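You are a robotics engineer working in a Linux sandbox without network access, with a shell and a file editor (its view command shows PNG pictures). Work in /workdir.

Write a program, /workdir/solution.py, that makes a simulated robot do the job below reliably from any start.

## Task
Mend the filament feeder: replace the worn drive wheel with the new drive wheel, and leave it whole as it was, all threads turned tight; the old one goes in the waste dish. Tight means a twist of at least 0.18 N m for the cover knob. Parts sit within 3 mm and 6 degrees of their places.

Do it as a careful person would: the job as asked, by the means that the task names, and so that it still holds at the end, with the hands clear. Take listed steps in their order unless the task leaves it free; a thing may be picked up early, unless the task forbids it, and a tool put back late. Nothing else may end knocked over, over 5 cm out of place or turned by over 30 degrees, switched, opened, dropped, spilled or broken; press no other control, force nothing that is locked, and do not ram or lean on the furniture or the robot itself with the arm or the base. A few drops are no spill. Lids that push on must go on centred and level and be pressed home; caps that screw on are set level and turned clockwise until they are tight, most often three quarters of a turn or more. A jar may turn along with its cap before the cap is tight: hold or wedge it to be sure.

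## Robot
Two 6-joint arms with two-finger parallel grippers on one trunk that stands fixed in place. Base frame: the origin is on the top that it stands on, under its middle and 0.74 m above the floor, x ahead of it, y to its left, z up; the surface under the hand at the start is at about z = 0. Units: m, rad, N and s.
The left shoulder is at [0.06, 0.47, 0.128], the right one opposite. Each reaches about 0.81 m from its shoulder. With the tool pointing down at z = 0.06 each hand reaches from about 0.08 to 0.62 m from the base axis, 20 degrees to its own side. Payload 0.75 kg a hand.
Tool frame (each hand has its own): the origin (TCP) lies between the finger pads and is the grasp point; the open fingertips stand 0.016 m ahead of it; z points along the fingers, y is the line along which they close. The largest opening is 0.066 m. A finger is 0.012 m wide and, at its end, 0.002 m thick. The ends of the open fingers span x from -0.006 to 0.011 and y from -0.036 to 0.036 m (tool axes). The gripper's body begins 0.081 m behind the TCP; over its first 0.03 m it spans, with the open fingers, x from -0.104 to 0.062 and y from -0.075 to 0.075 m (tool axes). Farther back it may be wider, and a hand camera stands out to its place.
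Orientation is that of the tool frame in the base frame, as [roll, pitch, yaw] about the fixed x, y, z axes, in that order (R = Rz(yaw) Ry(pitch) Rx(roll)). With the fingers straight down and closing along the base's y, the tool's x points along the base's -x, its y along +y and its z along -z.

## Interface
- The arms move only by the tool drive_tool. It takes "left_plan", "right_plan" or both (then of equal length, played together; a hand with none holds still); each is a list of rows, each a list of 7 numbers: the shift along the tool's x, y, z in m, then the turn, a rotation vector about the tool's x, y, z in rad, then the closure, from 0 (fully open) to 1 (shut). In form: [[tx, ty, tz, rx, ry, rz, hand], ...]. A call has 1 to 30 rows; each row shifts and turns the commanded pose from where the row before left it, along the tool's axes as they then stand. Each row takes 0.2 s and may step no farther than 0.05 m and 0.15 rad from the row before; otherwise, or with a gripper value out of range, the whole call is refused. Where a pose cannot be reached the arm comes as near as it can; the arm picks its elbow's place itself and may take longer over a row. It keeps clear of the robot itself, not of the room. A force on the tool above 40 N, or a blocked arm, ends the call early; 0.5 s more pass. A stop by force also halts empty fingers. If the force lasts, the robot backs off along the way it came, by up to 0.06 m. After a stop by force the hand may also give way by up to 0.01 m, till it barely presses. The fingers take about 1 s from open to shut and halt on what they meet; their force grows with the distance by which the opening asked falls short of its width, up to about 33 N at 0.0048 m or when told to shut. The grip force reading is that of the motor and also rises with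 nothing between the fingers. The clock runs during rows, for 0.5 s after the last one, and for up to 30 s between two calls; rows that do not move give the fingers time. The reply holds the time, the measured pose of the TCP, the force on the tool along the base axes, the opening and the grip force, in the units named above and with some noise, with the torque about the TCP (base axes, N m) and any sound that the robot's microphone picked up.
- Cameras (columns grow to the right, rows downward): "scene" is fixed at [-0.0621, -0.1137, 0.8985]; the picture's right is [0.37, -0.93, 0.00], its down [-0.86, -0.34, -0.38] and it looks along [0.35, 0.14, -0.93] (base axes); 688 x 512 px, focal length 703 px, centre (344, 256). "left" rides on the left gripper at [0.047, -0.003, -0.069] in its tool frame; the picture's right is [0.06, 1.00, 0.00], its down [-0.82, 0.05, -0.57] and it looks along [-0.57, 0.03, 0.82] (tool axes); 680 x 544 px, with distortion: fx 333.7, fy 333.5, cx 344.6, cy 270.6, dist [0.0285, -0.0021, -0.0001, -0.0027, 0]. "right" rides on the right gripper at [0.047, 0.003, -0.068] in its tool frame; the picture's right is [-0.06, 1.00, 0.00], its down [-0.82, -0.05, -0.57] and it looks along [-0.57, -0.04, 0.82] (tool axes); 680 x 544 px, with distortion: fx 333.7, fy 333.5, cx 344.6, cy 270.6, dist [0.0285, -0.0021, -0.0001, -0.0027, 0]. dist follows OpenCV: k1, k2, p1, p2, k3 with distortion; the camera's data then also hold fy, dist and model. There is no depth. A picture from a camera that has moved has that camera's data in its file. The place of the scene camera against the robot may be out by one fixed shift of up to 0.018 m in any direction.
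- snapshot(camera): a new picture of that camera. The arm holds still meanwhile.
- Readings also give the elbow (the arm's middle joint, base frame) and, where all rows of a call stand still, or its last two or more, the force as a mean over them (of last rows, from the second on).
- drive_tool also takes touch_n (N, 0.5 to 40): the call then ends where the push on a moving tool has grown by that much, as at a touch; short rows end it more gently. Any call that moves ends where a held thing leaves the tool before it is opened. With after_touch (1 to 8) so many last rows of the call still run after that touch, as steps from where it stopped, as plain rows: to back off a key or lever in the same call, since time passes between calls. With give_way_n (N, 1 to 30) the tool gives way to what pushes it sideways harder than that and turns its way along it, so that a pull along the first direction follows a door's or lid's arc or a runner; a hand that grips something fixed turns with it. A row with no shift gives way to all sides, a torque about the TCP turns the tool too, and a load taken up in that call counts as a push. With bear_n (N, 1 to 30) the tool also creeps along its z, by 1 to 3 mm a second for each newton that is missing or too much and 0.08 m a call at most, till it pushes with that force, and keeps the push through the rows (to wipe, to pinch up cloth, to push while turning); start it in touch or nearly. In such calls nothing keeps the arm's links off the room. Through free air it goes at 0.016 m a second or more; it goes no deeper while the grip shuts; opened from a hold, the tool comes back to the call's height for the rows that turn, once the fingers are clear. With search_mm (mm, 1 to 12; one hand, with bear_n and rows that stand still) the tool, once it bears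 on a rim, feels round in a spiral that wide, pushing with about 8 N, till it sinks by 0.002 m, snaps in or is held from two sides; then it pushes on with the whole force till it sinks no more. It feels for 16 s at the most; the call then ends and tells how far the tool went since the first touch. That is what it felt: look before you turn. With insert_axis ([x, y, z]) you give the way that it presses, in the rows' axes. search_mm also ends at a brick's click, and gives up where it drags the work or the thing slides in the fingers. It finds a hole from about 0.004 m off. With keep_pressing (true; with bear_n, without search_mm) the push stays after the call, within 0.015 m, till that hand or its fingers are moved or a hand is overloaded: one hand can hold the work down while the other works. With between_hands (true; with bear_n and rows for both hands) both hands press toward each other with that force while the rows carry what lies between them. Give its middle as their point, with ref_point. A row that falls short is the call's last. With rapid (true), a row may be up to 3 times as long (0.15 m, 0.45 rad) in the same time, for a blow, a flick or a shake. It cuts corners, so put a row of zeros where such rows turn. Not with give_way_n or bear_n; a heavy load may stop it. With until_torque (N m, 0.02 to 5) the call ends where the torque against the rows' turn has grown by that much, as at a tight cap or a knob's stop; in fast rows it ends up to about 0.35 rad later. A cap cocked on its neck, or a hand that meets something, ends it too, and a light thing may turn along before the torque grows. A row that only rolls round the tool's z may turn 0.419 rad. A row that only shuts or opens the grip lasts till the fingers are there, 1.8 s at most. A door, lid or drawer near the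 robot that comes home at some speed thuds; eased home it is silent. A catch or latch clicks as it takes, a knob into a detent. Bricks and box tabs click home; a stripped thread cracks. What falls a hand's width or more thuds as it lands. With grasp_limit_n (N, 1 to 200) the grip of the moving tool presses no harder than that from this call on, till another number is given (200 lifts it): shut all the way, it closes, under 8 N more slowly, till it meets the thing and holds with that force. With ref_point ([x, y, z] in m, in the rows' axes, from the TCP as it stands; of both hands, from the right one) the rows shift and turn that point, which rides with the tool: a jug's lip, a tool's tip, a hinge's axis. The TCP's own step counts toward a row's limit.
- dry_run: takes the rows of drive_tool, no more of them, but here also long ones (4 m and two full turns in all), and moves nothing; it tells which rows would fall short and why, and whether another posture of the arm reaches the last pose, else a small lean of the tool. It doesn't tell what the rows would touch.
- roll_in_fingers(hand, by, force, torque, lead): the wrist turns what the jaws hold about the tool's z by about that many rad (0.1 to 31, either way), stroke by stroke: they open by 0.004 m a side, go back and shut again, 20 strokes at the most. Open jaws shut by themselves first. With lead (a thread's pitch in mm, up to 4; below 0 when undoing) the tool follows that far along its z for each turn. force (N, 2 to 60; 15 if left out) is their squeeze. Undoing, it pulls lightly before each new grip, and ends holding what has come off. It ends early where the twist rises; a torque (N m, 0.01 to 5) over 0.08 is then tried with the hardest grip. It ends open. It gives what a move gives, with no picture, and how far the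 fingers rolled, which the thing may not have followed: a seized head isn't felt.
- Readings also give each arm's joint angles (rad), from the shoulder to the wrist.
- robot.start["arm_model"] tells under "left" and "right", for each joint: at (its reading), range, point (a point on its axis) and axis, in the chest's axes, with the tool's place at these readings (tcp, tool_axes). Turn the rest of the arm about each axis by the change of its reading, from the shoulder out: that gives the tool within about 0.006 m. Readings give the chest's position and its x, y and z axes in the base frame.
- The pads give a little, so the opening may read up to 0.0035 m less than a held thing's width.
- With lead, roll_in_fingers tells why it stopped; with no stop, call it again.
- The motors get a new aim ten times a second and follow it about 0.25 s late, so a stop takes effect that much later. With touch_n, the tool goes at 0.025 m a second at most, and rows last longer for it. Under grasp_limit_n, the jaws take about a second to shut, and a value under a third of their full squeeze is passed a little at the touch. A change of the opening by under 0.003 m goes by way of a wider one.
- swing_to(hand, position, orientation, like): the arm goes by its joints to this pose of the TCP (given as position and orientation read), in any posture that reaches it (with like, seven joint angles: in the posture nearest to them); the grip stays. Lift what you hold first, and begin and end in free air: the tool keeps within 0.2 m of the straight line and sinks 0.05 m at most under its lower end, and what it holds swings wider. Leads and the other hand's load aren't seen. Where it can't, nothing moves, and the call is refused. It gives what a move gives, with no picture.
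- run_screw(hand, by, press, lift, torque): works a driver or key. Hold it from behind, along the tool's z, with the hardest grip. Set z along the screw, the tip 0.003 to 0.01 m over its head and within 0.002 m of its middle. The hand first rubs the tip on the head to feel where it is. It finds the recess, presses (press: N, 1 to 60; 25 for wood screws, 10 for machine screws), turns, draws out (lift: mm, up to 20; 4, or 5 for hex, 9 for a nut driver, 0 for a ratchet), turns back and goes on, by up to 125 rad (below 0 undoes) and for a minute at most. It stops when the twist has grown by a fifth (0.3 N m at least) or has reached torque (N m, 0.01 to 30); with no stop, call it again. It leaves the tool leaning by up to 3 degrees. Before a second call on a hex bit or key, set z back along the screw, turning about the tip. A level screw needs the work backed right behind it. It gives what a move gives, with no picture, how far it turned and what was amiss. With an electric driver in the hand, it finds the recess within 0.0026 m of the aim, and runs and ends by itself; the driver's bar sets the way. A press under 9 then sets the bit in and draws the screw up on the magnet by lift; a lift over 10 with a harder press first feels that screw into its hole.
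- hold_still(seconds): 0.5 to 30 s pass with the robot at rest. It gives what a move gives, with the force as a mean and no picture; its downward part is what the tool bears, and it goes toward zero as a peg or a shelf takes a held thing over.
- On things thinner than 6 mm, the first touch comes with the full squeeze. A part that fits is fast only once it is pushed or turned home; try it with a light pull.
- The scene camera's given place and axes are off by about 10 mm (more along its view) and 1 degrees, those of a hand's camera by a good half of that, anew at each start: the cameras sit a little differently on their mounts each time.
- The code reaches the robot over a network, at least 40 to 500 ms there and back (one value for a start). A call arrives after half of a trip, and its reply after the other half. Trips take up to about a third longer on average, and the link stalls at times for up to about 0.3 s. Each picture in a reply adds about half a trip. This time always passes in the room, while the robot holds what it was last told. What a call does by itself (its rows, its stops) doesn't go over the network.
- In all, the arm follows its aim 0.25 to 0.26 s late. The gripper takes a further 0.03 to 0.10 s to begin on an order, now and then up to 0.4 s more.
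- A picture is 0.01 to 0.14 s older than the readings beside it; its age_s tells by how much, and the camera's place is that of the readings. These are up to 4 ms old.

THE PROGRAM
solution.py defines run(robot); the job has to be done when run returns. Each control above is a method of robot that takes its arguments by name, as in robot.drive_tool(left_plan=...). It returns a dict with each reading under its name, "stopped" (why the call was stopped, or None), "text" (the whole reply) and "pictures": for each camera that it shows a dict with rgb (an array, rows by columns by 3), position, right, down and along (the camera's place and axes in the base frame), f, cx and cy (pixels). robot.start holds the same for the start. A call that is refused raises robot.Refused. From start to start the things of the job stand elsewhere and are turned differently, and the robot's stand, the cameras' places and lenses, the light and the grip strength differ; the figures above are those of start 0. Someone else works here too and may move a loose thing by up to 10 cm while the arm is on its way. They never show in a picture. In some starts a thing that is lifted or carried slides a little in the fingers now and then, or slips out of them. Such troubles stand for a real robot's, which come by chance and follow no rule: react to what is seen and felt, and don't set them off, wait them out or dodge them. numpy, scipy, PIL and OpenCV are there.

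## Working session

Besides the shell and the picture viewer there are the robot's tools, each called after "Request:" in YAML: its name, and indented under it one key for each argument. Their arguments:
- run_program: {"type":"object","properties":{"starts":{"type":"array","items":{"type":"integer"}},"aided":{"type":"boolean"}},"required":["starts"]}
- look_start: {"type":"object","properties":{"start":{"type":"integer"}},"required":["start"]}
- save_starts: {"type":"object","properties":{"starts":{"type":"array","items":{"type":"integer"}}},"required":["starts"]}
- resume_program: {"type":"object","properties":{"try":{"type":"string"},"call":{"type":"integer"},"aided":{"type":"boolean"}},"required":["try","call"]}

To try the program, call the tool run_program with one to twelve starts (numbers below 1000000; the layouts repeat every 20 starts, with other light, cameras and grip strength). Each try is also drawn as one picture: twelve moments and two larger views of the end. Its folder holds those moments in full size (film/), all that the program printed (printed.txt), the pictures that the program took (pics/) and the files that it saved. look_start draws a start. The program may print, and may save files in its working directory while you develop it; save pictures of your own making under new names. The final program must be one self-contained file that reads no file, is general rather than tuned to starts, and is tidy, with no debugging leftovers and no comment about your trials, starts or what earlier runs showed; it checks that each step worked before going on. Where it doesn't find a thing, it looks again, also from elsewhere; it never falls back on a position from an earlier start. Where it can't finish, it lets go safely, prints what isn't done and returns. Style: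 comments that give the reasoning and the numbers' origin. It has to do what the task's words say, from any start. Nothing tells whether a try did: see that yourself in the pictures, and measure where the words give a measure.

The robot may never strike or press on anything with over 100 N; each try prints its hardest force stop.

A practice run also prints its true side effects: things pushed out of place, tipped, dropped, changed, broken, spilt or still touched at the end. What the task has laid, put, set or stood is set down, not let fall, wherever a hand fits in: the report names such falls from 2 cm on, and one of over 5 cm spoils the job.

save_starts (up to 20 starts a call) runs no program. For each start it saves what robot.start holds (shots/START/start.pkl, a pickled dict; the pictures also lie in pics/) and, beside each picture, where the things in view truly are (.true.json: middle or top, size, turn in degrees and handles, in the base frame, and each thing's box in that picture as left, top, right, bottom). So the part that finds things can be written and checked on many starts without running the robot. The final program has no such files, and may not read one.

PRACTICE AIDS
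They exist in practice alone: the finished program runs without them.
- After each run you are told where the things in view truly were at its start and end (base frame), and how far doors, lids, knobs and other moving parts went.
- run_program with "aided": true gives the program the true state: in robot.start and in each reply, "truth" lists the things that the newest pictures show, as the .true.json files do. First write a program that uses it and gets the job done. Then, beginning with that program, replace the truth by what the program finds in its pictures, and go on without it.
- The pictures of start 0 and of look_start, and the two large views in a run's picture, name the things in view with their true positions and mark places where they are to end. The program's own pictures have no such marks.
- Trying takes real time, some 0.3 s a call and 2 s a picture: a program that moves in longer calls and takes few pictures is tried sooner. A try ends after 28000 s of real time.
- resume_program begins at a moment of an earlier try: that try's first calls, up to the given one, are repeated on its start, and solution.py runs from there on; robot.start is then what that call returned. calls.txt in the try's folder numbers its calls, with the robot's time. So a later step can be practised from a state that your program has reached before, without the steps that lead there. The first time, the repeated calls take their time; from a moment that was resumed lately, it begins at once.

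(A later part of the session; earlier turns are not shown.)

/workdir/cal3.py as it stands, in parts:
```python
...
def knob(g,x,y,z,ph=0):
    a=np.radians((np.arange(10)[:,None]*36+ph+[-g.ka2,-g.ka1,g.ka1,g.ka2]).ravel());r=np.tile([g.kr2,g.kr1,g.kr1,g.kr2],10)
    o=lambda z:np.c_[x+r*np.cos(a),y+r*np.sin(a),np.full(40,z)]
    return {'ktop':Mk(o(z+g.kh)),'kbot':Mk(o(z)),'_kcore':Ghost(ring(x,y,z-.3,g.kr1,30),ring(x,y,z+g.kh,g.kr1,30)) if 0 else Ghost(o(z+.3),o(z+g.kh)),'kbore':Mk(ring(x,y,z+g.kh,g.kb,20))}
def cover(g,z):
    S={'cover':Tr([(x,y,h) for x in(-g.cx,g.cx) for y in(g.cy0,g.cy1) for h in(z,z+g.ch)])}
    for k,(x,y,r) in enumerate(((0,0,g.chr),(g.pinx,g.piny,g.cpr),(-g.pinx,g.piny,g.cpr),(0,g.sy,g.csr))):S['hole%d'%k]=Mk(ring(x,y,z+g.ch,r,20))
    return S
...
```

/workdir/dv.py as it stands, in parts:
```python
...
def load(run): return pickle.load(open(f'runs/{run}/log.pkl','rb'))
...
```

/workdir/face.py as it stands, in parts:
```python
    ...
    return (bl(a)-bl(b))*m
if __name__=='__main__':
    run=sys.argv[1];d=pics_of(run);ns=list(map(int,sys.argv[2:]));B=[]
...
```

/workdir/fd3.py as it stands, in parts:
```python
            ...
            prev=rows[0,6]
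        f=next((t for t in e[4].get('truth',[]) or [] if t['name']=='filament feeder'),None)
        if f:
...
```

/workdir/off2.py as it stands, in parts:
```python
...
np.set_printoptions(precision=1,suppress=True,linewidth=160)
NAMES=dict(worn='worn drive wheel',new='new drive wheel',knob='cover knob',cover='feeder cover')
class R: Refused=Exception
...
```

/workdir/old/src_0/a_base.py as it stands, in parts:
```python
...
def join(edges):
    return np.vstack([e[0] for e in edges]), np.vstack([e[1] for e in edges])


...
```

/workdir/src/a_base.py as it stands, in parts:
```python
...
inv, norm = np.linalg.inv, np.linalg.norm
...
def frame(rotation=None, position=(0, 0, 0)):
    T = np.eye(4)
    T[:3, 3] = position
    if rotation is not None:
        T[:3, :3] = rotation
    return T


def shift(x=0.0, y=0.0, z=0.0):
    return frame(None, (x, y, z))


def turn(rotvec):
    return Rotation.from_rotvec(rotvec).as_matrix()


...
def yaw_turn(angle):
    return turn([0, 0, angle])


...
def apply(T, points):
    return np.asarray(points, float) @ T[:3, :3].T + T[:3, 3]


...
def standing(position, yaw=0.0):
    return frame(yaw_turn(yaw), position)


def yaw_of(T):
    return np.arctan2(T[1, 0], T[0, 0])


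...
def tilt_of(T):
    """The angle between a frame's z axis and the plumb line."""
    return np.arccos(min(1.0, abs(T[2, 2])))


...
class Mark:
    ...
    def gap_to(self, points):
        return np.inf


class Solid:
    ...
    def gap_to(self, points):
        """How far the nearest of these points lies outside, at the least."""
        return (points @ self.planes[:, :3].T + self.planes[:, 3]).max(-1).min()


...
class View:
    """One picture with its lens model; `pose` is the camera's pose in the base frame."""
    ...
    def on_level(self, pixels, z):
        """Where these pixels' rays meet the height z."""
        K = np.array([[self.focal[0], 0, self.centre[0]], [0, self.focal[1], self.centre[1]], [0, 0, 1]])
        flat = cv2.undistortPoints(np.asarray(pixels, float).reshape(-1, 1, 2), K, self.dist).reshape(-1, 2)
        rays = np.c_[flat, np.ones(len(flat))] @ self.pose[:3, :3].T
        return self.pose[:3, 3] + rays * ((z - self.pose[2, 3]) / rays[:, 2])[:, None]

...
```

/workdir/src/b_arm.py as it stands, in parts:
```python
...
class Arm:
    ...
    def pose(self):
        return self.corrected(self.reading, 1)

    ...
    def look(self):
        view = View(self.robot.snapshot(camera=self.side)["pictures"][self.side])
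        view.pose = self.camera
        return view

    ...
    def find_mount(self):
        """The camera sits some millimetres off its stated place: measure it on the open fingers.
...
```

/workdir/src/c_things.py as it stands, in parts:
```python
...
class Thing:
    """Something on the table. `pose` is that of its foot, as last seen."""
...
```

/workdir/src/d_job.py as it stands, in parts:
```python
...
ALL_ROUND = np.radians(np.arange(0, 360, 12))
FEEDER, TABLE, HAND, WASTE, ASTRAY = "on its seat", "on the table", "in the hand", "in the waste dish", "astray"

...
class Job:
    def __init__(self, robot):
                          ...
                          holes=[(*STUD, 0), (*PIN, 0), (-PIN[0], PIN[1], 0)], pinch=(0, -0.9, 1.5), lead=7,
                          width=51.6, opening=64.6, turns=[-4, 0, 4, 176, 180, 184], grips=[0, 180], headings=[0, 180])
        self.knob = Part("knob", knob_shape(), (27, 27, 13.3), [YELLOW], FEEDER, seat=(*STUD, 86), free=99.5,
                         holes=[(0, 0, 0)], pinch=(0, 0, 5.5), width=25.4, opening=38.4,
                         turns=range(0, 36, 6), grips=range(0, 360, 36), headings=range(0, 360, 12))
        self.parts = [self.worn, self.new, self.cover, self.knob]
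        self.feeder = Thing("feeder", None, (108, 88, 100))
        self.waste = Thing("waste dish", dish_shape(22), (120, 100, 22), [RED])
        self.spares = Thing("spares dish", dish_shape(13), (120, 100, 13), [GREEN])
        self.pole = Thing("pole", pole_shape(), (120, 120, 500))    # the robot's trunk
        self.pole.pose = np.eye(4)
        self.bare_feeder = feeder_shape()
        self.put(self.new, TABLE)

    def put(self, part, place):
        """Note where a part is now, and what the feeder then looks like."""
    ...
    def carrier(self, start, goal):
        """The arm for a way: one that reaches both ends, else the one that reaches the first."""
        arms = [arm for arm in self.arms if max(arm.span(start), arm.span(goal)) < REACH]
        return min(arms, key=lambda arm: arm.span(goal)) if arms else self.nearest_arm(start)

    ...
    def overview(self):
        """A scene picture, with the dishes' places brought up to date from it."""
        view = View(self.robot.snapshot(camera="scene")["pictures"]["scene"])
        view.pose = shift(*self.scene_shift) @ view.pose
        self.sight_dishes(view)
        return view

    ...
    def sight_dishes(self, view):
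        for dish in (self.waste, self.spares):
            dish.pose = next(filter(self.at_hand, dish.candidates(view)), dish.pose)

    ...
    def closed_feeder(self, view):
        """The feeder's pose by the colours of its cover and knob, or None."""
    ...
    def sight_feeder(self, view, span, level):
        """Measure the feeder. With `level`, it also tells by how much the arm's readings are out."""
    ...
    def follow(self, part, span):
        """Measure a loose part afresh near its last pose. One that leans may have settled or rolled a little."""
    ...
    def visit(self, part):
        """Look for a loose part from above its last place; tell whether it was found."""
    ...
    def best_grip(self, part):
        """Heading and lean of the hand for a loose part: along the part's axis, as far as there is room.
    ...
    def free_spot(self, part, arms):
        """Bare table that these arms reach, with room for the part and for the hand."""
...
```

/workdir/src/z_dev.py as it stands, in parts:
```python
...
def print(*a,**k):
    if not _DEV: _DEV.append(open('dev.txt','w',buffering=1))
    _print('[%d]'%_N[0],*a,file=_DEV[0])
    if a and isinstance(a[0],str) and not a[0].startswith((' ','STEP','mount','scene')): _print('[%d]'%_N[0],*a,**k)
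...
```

View /workdir/my/a.png

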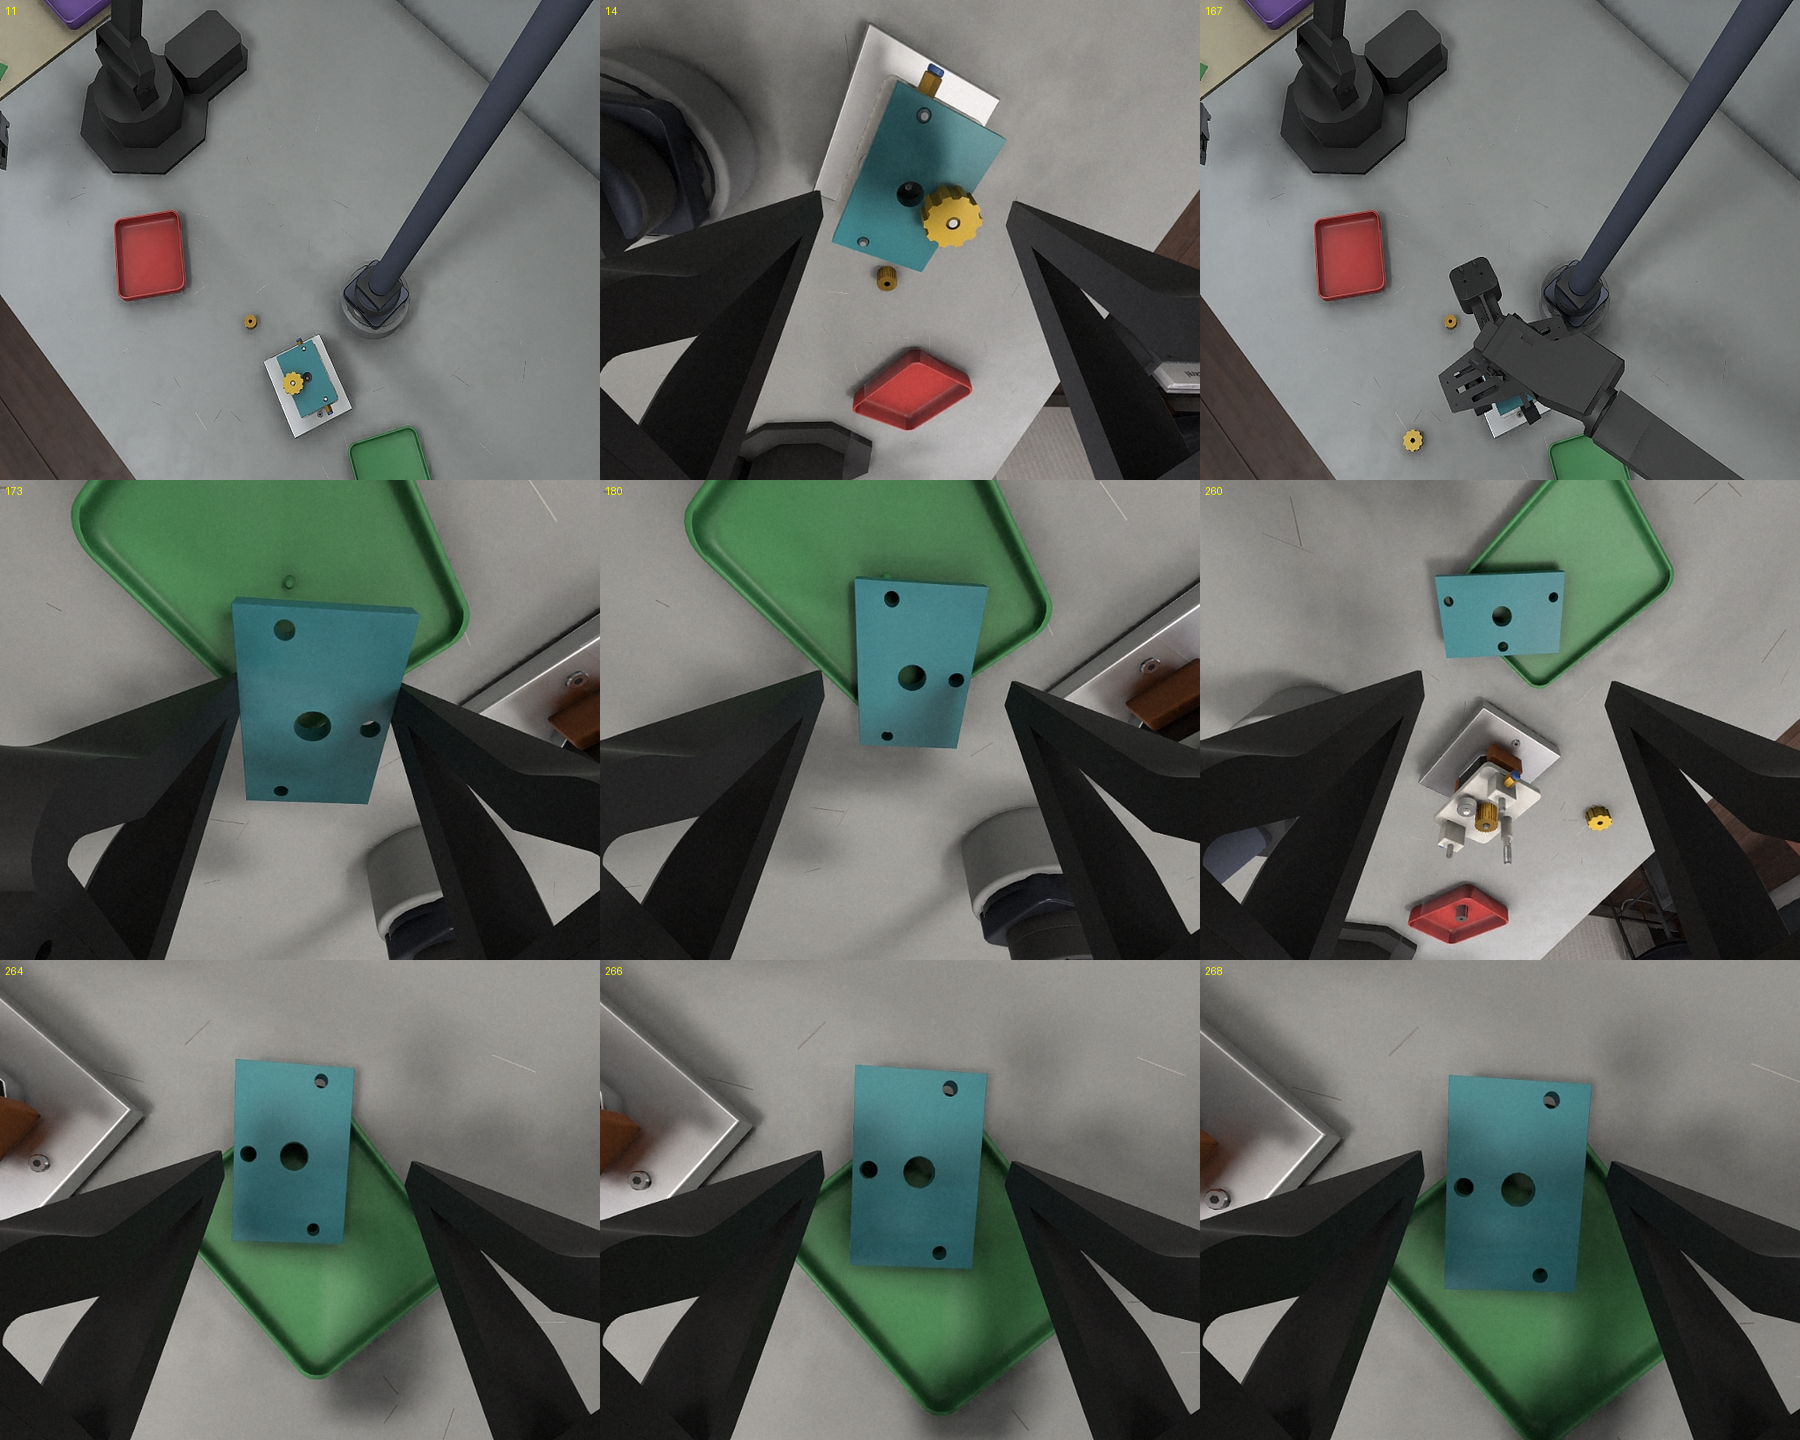

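```bash
cd /workdir && cat > rp.py <<'E'
"""offline replay helpers for a clean run's pictures"""
import glob,os,json,sys,pickle,numpy as np
from PIL import Image
np.set_printoptions(precision=3,suppress=True,linewidth=170)
def code(quiet=False,src='src'):
    ns={'print':lambda *a,**k:None} if quiet else {}
    exec(compile(''.join(open(src+'/'+f).read() for f in('a_base.py','b_arm.py','c_things.py','d_job.py')),'solution.py','exec'),ns);return ns
def pics_of(run):
    calls=[l.split() for l in open(f'runs/{run}/calls.txt')]
    snaps=[c for c in calls if len(c)>3 and c[3]=='snapshot']
    pics=[p for p in sorted(glob.glob(f'runs/{run}/pics/*.png'),key=lambda p:int(os.path.basename(p).split('_')[0])) if not os.path.basename(p).startswith('000')]
    return {int(c[0]):p for c,p in zip(snaps[len(snaps)-len(pics):],pics)}
def pic(p):
    j=json.load(open(p[:-4]+'.json'));j['rgb']=np.array(Image.open(p).convert('RGB'));return j
class Fake:
    class Refused(Exception):pass
    def __init__(s,run,ns):
        s.start=pickle.load(open('shots/0/start.pkl','rb'));s.d=pics_of(run);s.ns=ns;s.job=ns['Job'](s)
    def at(s,n,width=0.066):
        s.p=pic(s.d[n]);side=s.d[n].split('_')[-1][:-4]
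        if side!='scene':
            a=s.job.arm=s.job.arms[side=='right'];a.reading=s.ns['View'](s.p).pose@np.linalg.inv(a.stated_mount);a.width=width
    def snapshot(s,camera):return {'pictures':{camera:s.p}}
E
cat > rp1.py <<'E'
from rp import *
ns=code();globals().update({k:v for k,v in ns.items() if k[0]!='_'})
F=Fake('051_start744',ns);J=F.job;print({n:os.path.basename(p) for n,p in F.d.items() if n<22 or 220<n<262})
for n in (3,8):
    F.at(n);J.arm.mount,s=J.arm.find_mount();print(J.arm.side,s)
F.at(11);J.table=J.overview();J.feeder.pose=J.closed_feeder(J.table);print('spares',J.spares.pose,'waste',J.waste.pose[:3,3])
F.at(14);J.sight_feeder(J.look(),0.055,True);print(J.arm.error,J.feeder.pose[:3,3])
F.at(154,0.0646);J.put(J.knob,TABLE);J.knob.pose=standing((.292,-.023,0));J.sight_feeder(J.look(),0.025,True);print(J.arm.error,J.feeder.pose[:3,3])
J.put(J.cover,TABLE);J.put(J.worn,WASTE);J.put(J.new,FEEDER);J.worn.pose=standing((.2,-.27,.004))
J.cover.pose=standing((.107,.164,.012),np.radians(22));J.hover=lambda p:None
def show(t):print('>>',t,apply(J.cover.pose,J.cover.middle)*1000,'tilt',np.degrees(J.cover.pose[:2,2]),'yaw',np.degrees(yaw_of(J.cover.pose)).round(),'hand',J.arm.pose[:3,3]*1000,np.degrees(tilt_of(J.arm.pose)).round())
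for v,fs in((260,(264,266,268)),(277,(283,285)),(290,(296,)),(301,(307,)),(312,(318,)),(323,(329,))):
    F.at(v);print('visit',v,J.visit(J.cover));show(v);print('   grip',np.degrees(J.best_grip(J.cover)),'spares',J.spares.pose is not None)
    for k,n in enumerate(fs):
        F.at(n,0.0646)
        try:J.follow(J.cover,0.025 if k==0 else 0.006)
        except Trouble as t:print(t)
        show(n)
E
python3 rp1.py 2>&1 | cut -c1-200
```

```text
{3: '004_left.png', 8: '010_right.png', 11: '014_scene.png', 14: '018_left.png', 21: '027_left.png', 221: '257_right.png', 225: '262_right.png', 227: '264_right.png', 229: '266_right.png', 235: '272_r
left 0.9555555555555556
right 0.9666666666666667
spares None waste [ 0.19  -0.278  0.   ]
  feeder True 0.83 [-1.3   -5.645  1.794 -0.889  2.592  1.775]
  feeder wide 0.83 [-1.3   -5.645  1.794 -0.889  2.592  1.775]
[ 0.     0.    -0.002  0.047  0.008  0.   ] [ 0.146  0.018 -0.   ]
  feeder True 0.85 [ 0.198 -0.913  0.935  0.27  -0.363 -0.23 ]
[ 0.     0.    -0.003  0.04   0.004  0.   ] [ 0.145  0.016 -0.   ]
   try 0.85 [109.087 155.482  15.187] 1 9 0.0
   try 0.85 [109.082 155.501  15.262] 1 -1 0.0
  sight cover 0.85 [ 1.644 -7.731 -0.741 -0.82   1.172  1.321]
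   try 0.85 [109.087 155.482  15.187] 1 9 0.0
   try 0.85 [109.082 155.501  15.262] 1 -1 0.0
   try 0.80 [109.587 154.313  11.492] 8 -5 0.0
   try 0.78 [109.387 154.393  12.558] 8 -14 0.0
  sight cover 0.85 [ 1.644 -7.731 -0.741 -0.82   1.172  1.321]
visit 260 True
>> 260 [109.163 155.56   15.256] tilt [0. 0.] yaw 23.0 hand [112.082 157.891 143.327] 2.0
   grip [ 0. 30.] spares True
   try 1.00 [114.414 151.41   18.675] 1 3 0.0
  sight cover 1.00 [ 5.186 -4.239  3.408 -1.213  0.822  0.521]
>> 264 [114.471 151.495  18.662] tilt [0. 0.] yaw 24.0 hand [126.282 166.265  66.054] 30.0
   try 1.00 [114.006 151.622  18.376] 2 0 0.0
  sight cover 1.00 [-0.517  0.026 -0.3   -1.429  0.727  0.131]
>> 266 [114.057 151.722  18.358] tilt [0. 0.] yaw 24.0 hand [123.645 154.589  51.113] 30.0
   try 1.00 [114.069 151.992  18.49 ] 2 0 0.0
  sight cover 1.00 [-0.038  0.153  0.114 -1.649  0.69   0.082]
>> 268 [114.117 152.107  18.469] tilt [0. 0.] yaw 24.0 hand [117.061 152.852  42.23 ] 30.0
   try 0.85 [101.54  164.936  16.804] 3 11 0.0
   try 0.74 [101.823 164.717  18.601] 2 0 0.0
  sight cover 0.85 [-12.764  12.742  -1.66   -1.234   2.675  -0.04 ]
   try 0.85 [101.54  164.936  16.804] 3 11 0.0
   try 0.74 [101.823 164.717  18.601] 2 0 0.0
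   try 1.00 [101.138 164.888  14.6  ] 10 -2 0.0
   try 0.76 [101.161 164.871  14.678] 9 -15 0.0
  sight cover 1.00 [-13.585  12.475  -3.818  -4.349   8.643   0.127]
visit 277 True
>> 277 [101.74  165.192  14.536] tilt [0. 0.] yaw 24.0 hand [114.879 151.588 152.999] 1.0
   grip [180.  30.] spares True
   try 0.70 [102.661 170.767   9.429] 2 -5 0.0
  sight cover 0.70 [ 0.799  5.548 -5.099 -0.387  1.738  0.076]
>> 283 [102.783 170.795   9.433] tilt [0. 0.] yaw 24.0 hand [ 82.591 156.748  65.218] 30.0
  sight cover 0.61 [-0.159 -1.133  1.756 -0.004  1.511  0.155]
the cover is not where it was
>> 285 [102.783 170.795   9.433] tilt [0. 0.] yaw 24.0 hand [ 93.554 165.882  43.049] 30.0
   try 0.72 [105.002 166.157   9.948] 1 4 0.0
   try 0.72 [105.006 166.144  10.54 ] 1 1 0.0
  sight cover 0.72 [ 2.276 -4.625  1.108  0.341 -0.726 -0.183]
   try 0.72 [105.002 166.157   9.948] 1 4 0.0
   try 0.72 [105.006 166.144  10.54 ] 1 1 0.0
   try 1.00 [103.385 165.522  14.238] 8 -3 0.0
   try 1.00 [103.374 165.521  14.279] 8 -6 0.0
  sight cover 1.00 [ 0.055 -5.46   4.859 -2.722  7.87  -0.27 ]
visit 290 True
>> 290 [103.937 165.712  14.207] tilt [0. 0.] yaw 24.0 hand [102.153 172.106 155.89 ] 1.0
   grip [180.  30.] spares True
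   try 0.69 [102.766 170.653   9.344] 1 -5 0.0
  sight cover 0.69 [-1.242  4.935 -4.857 -0.086  0.994  0.061]
the cover is not where it was
>> 296 [103.937 165.712  14.207] tilt [0. 0.] yaw 24.0 hand [ 85.991 157.989  65.835] 30.0
   try 0.65 [102.594 164.374  13.071] 1 7 0.0
  sight cover 0.65 [-1.416 -1.378 -1.136 -0.452  0.793  1.286]
   try 0.65 [102.594 164.374  13.071] 1 7 0.0
   try 0.92 [102.461 164.905  14.834] 9 -2 0.0
   try 0.92 [102.446 164.951  15.015] 10 -10 0.0
  sight cover 0.92 [-2.128 -0.915  0.889 -2.267  9.19  -0.213]
visit 301 True
>> 301 [103.092 165.11   14.986] tilt [0. 0.] yaw 24.0 hand [103.52  167.783 152.035] 0.0
   grip [180.  30.] spares True
   try 0.71 [102.714 170.469   9.526] 2 -5 0.0
  sight cover 0.71 [-0.493  5.335 -5.452 -0.304  1.585  0.302]
>> 307 [102.826 170.491   9.53 ] tilt [0. 0.] yaw 24.0 hand [ 84.145 156.385  67.258] 30.0
   try 0.86 [101.803 165.729  16.652] 3 11 0.0
   try 0.85 [101.808 165.732  16.667] 3 7 0.0
  sight cover 0.86 [-1.201 -4.847  7.125 -1.253  2.599 -0.263]
visit 312 True
>> 312 [101.986 165.817  16.645] tilt [0. 0.] yaw 24.0 hand [103.098 166.708 152.277] 1.0
   grip [180.  15.] spares True
   try 0.68 [102.545 170.735   9.271] 1 -7 0.0
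  sight cover 0.68 [ 0.475  4.908 -7.367 -0.13   1.192  0.083]
the cover is not where it was
>> 318 [101.986 165.817  16.645] tilt [0. 0.] yaw 24.0 hand [ 82.403 157.305  67.898] 30.0
   try 0.72 [104.62  166.107  10.688] 0 5 0.0
   try 0.72 [103.735 165.629  12.579] 3 -4 0.0
  sight cover 0.72 [ 2.665  0.302 -5.957  0.164 -0.414 -0.096]
   try 0.72 [104.62  166.107  10.688] 0 5 0.0
   try 0.72 [103.735 165.629  12.579] 3 -4 0.0
   try 1.00 [102.993 165.355  14.739] 8 -2 0.0
   try 1.00 [102.95  165.363  14.938] 9 -13 0.0
  sight cover 1.00 [ 0.453 -0.656 -1.852 -2.775  7.923  0.021]
visit 323 True
>> 323 [103.548 165.549  14.706] tilt [0. 0.] yaw 24.0 hand [102.34  165.647 152.79 ] 1.0
   grip [180.  30.] spares True
   try 0.70 [102.567 170.26    9.492] 1 -5 0.0
  sight cover 0.70 [-1.076  4.701 -5.206 -0.115  1.321  0.182]
the cover is not where it was
>> 329 [103.548 165.549  14.706] tilt [0. 0.] yaw 24.0 hand [ 86.297 157.789  66.179] 30.0
```

```bash
cd /workdir && ls shots | sort -n | tr '\n' ' '; python3 -c "
import json,glob
print(json.load(open(glob.glob('shots/4/pics/*scene.true.json')[0])))" | cut -c1-1500; cat > sp.py <<'E'
"""sp.py SRC [cut]: where knob and cover would be put, for every recorded table picture; true room to the dishes"""
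from rp import *
from multiprocessing import Pool
src=sys.argv[1];cut=len(sys.argv)>2
ns=code(True,src);globals().update({k:v for k,v in ns.items() if k[0]!='_' and k!='print'})
def truth(l):
    t={}
    for s in sorted(map(int,os.listdir('shots'))):
        if s%20==l:
            for f in glob.glob(f'shots/{s}/pics/*.true.json'):
                j=json.load(open(f))
                for o in (j if isinstance(j,list) else j.get('things',j.get('truth'))): t.setdefault(o['name'],o)
    return t
TR={l:truth(l) for l in range(20)}
def pose(o):
    c=o.get('centre',o.get('middle'));return standing((c[0],c[1],0),np.radians(o['yaw']))
runs={}
for r in sorted(os.listdir('runs')):
    if int(r[:3])>=20 and os.path.exists(f'runs/{r}/calls.txt'):
        try:d=pics_of(r)
        except Exception:continue
        s=[n for n,p in d.items() if 'scene' in p and n<25]
        if s: runs[int(r.split('start')[1])]=(r,s[0])
def one(st):
    r,n=runs[st];t=TR[st%20];F=Fake(r,ns);J=F.job;F.at(n);out=[]
    view=View(F.p);seen=J.closed_feeder(view)
    if seen is None:return [(st,'nofeeder')]
    fd=pose(t['filament feeder']);sh=fd[:3,3]-seen[:3,3]
    dishes=[]
    for nm in('waste dish','spares dish'):
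        D=Thing(nm,None,(120,100,13));D.pose=pose(t[nm]);dishes.append(D)
    for frac in ([None] if not cut else [-.03,0,.03,.06]):
        J=ns['Job'](F);J.feeder.pose=fd;J.table=v=View(F.p);v.pose=shift(*sh)@v.pose
        if frac is not None:   # cut the picture off across the spares dish
            ys,xs=np.mgrid[:512,:688];g=v.on_level(np.c_[xs.ravel(),ys.ravel()],0).reshape(512,688,3)
            u=dishes[1].pose[:3,3]-fd[:3,3];u=yaw_turn(np.random.RandomState(st).uniform(-.6,.6))@u/norm(u)
            v.clear[(g-dishes[1].pose[:3,3])@u>-frac]=0
        J.sight_dishes(v);J.new.pose=pose(t['new drive wheel']);J.in_hand=frame(turn([np.pi,0,0]))@frame(turn([np.pi,0,0]))
        J.in_hand=np.diag([1.,-1,-1,1]);res=[]
        for part in(J.knob,J.cover):
            arm=J.carrier(fd[:3,3],fd[:3,3]);s=J.free_spot(part,[arm]);part.pose=standing(s);J.put(part,TABLE)
            res+=[round(1000*(min(D.gap_to(s) for D in dishes)-norm(part.size[:2])/2)),s[:2].round(2).tolist()]
        err=None if J.spares.pose is None else round(1000*norm(J.spares.pose[:2,3]-dishes[1].pose[:2,3]))
        out.append((st,frac,J.waste.pose is not None,err,*res))
    return out
if __name__=='__main__':
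    R=[x for o in Pool(4).map(one,sorted(runs)) for x in o]
    pickle.dump(R,open('my/sp.pkl','wb'))
    ok=[x for x in R if len(x)>2];print(len(R),len(ok),'waste unknown',sum(not x[2] for x in ok),'spares unknown',sum(x[3] is None for x in ok))
    print('room<0:',sum(min(x[4],x[6])<0 for x in ok),'room<10:',sum(min(x[4],x[6])<10 for x in ok))
    for x in R:
        if len(x)==2 or min(x[4],x[6])<(10 if not cut else 0) or (not cut and(x[3] is None or x[3]>15 or not x[2])):print(x)
E
nproc; time python3 sp.py old/src_14 2>&1 | tail -50
```

```text
0 1 2 3 4 5 6 7 8 9 10 11 12 13 14 15 16 17 18 19 {'time_s': 0.0, 'things': [{'name': 'filament feeder', 'centre': [0.148, 0.016, 0.05], 'size': [0.11, 0.09, 0.099], 'yaw': 72.0, 'tilt': 0, 'foot_top_z': [0.0, 0.099], 'box': [235, 136, 339, 241]}, {'name': 'new drive wheel', 'centre': [0.15, -0.103, 0.008], 'size': [0.018, 0.018, 0.015], 'yaw': 180.0, 'tilt': 0, 'foot_top_z': [0.0, 0.015], 'box': [358, 225, 372, 240]}, {'name': 'feeder cover', 'centre': [0.149, 0.015, 0.082], 'size': [0.08, 0.052, 0.008], 'yaw': 72.0, 'tilt': 0, 'foot_top_z': [0.078, 0.086], 'box': [247, 139, 321, 215]}, {'name': 'cover knob', 'centre': [0.167, 0.009, 0.092], 'size': [0.027, 0.027, 0.013], 'yaw': 72.0, 'tilt': 0, 'foot_top_z': [0.086, 0.099], 'box': [284, 153, 307, 177]}, {'name': 'worn drive wheel', 'centre': [0.148, 0.016, 0.068], 'size': [0.018, 0.018, 0.015], 'yaw': 72.0, 'tilt': 0, 'foot_top_z': [0.06, 0.075], 'box': [278, 173, 288, 182]}, {'name': 'waste', 'top': [0.199, -0.28, 0.004], 'size': [0.114, 0.094], 'yaw': 56.0}, {'name': 'waste dish', 'centre': [0.199, -0.28, 0.011], 'size': [0.12, 0.1, 0.022], 'yaw': 56.0, 'tilt': 0, 'foot_top_z': [0.0, 0.022], 'box': [447, 215, 552, 325]}, {'name': 'spares dish', 'centre': [0.144, 0.183, 0.007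], 'size': [0.12, 0.1, 0.013], 'yaw': 62.0, 'tilt': 0, 'foot_top_z': [0.0, 0.013], 'box': [128, 72, 232, 180]}]}
2
141 137 waste unknown 0 spares unknown 8
room<0: 1 room<10: 2
(214, None, True, None, 75, [0.19, -0.14], 36, [0.4, -0.11])
(405, None, True, None, 36, [0.29, 0.11], 39, [0.36, 0.19])
(517, 'nofeeder')
(602, None, True, None, 40, [0.3, -0.15], 41, [0.33, -0.25])
(604, None, True, None, 140, [0.3, 0.03], 124, [0.25, -0.04])
(653, 'nofeeder')
(665, None, True, None, 36, [0.29, 0.11], 39, [0.36, 0.19])
(679, 'nofeeder')
(688, None, True, None, 81, [0.2, -0.14], 9, [0.29, -0.19])
(706, 'nofeeder')
(720, None, True, None, 82, [0.1, 0.17], 27, [0.37, 0.23])
(744, None, True, None, 162, [0.29, -0.02], -48, [0.11, 0.16])
real	0m25.548s
user	0m47.640s
sys	0m2.295s
```

```bash
cd /workdir; ls; wc -l src/*
```

```text
__pycache__
an1.py
an2.py
an3.py
an4.py
an5.py
an6.py
an7.py
an8.py
an9.py
build.sh
cal.py
cal2.py
cal3.py
cal4.py
cl.py
crop.py
dbg.py
drop_test.py
dv.py
e1.py
e2.py
e3.py
e4.py
e5.py
e6.py
e7.py
ed.py
ev.py
face.py
fd.py
fd2.py
fd3.py
final.py
fing.py
flips.py
ins.py
jq.py
jq2.py
jr.py
kin.py
kp.py
kp2.py
kp3.py
kp4.py
lib0.py
mc1.py
mkstates.py
mock.py
my
off1.py
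off2.py
off3.py
off4.py
off5.py
off6.py
off7.py
old
pics
plot.py
pv.py
rp.py
rp1.py
runs
s1.py
s2.py
s3.py
shots
solution.py
sp.py
src
start0
stress.py
t1.py
t10.py
t2.py
t3.py
t4.py
t5.py
t6.py
t7.py
t8.py
t9.py
test_ins.py
tk.py
tm.py
tq.py
tr.py
tv.py
vis.py
  389 src/a_base.py
  312 src/b_arm.py
  131 src/c_things.py
  908 src/d_job.py
   10 src/head.py
   67 src/z_dev.py
 1817 total
```

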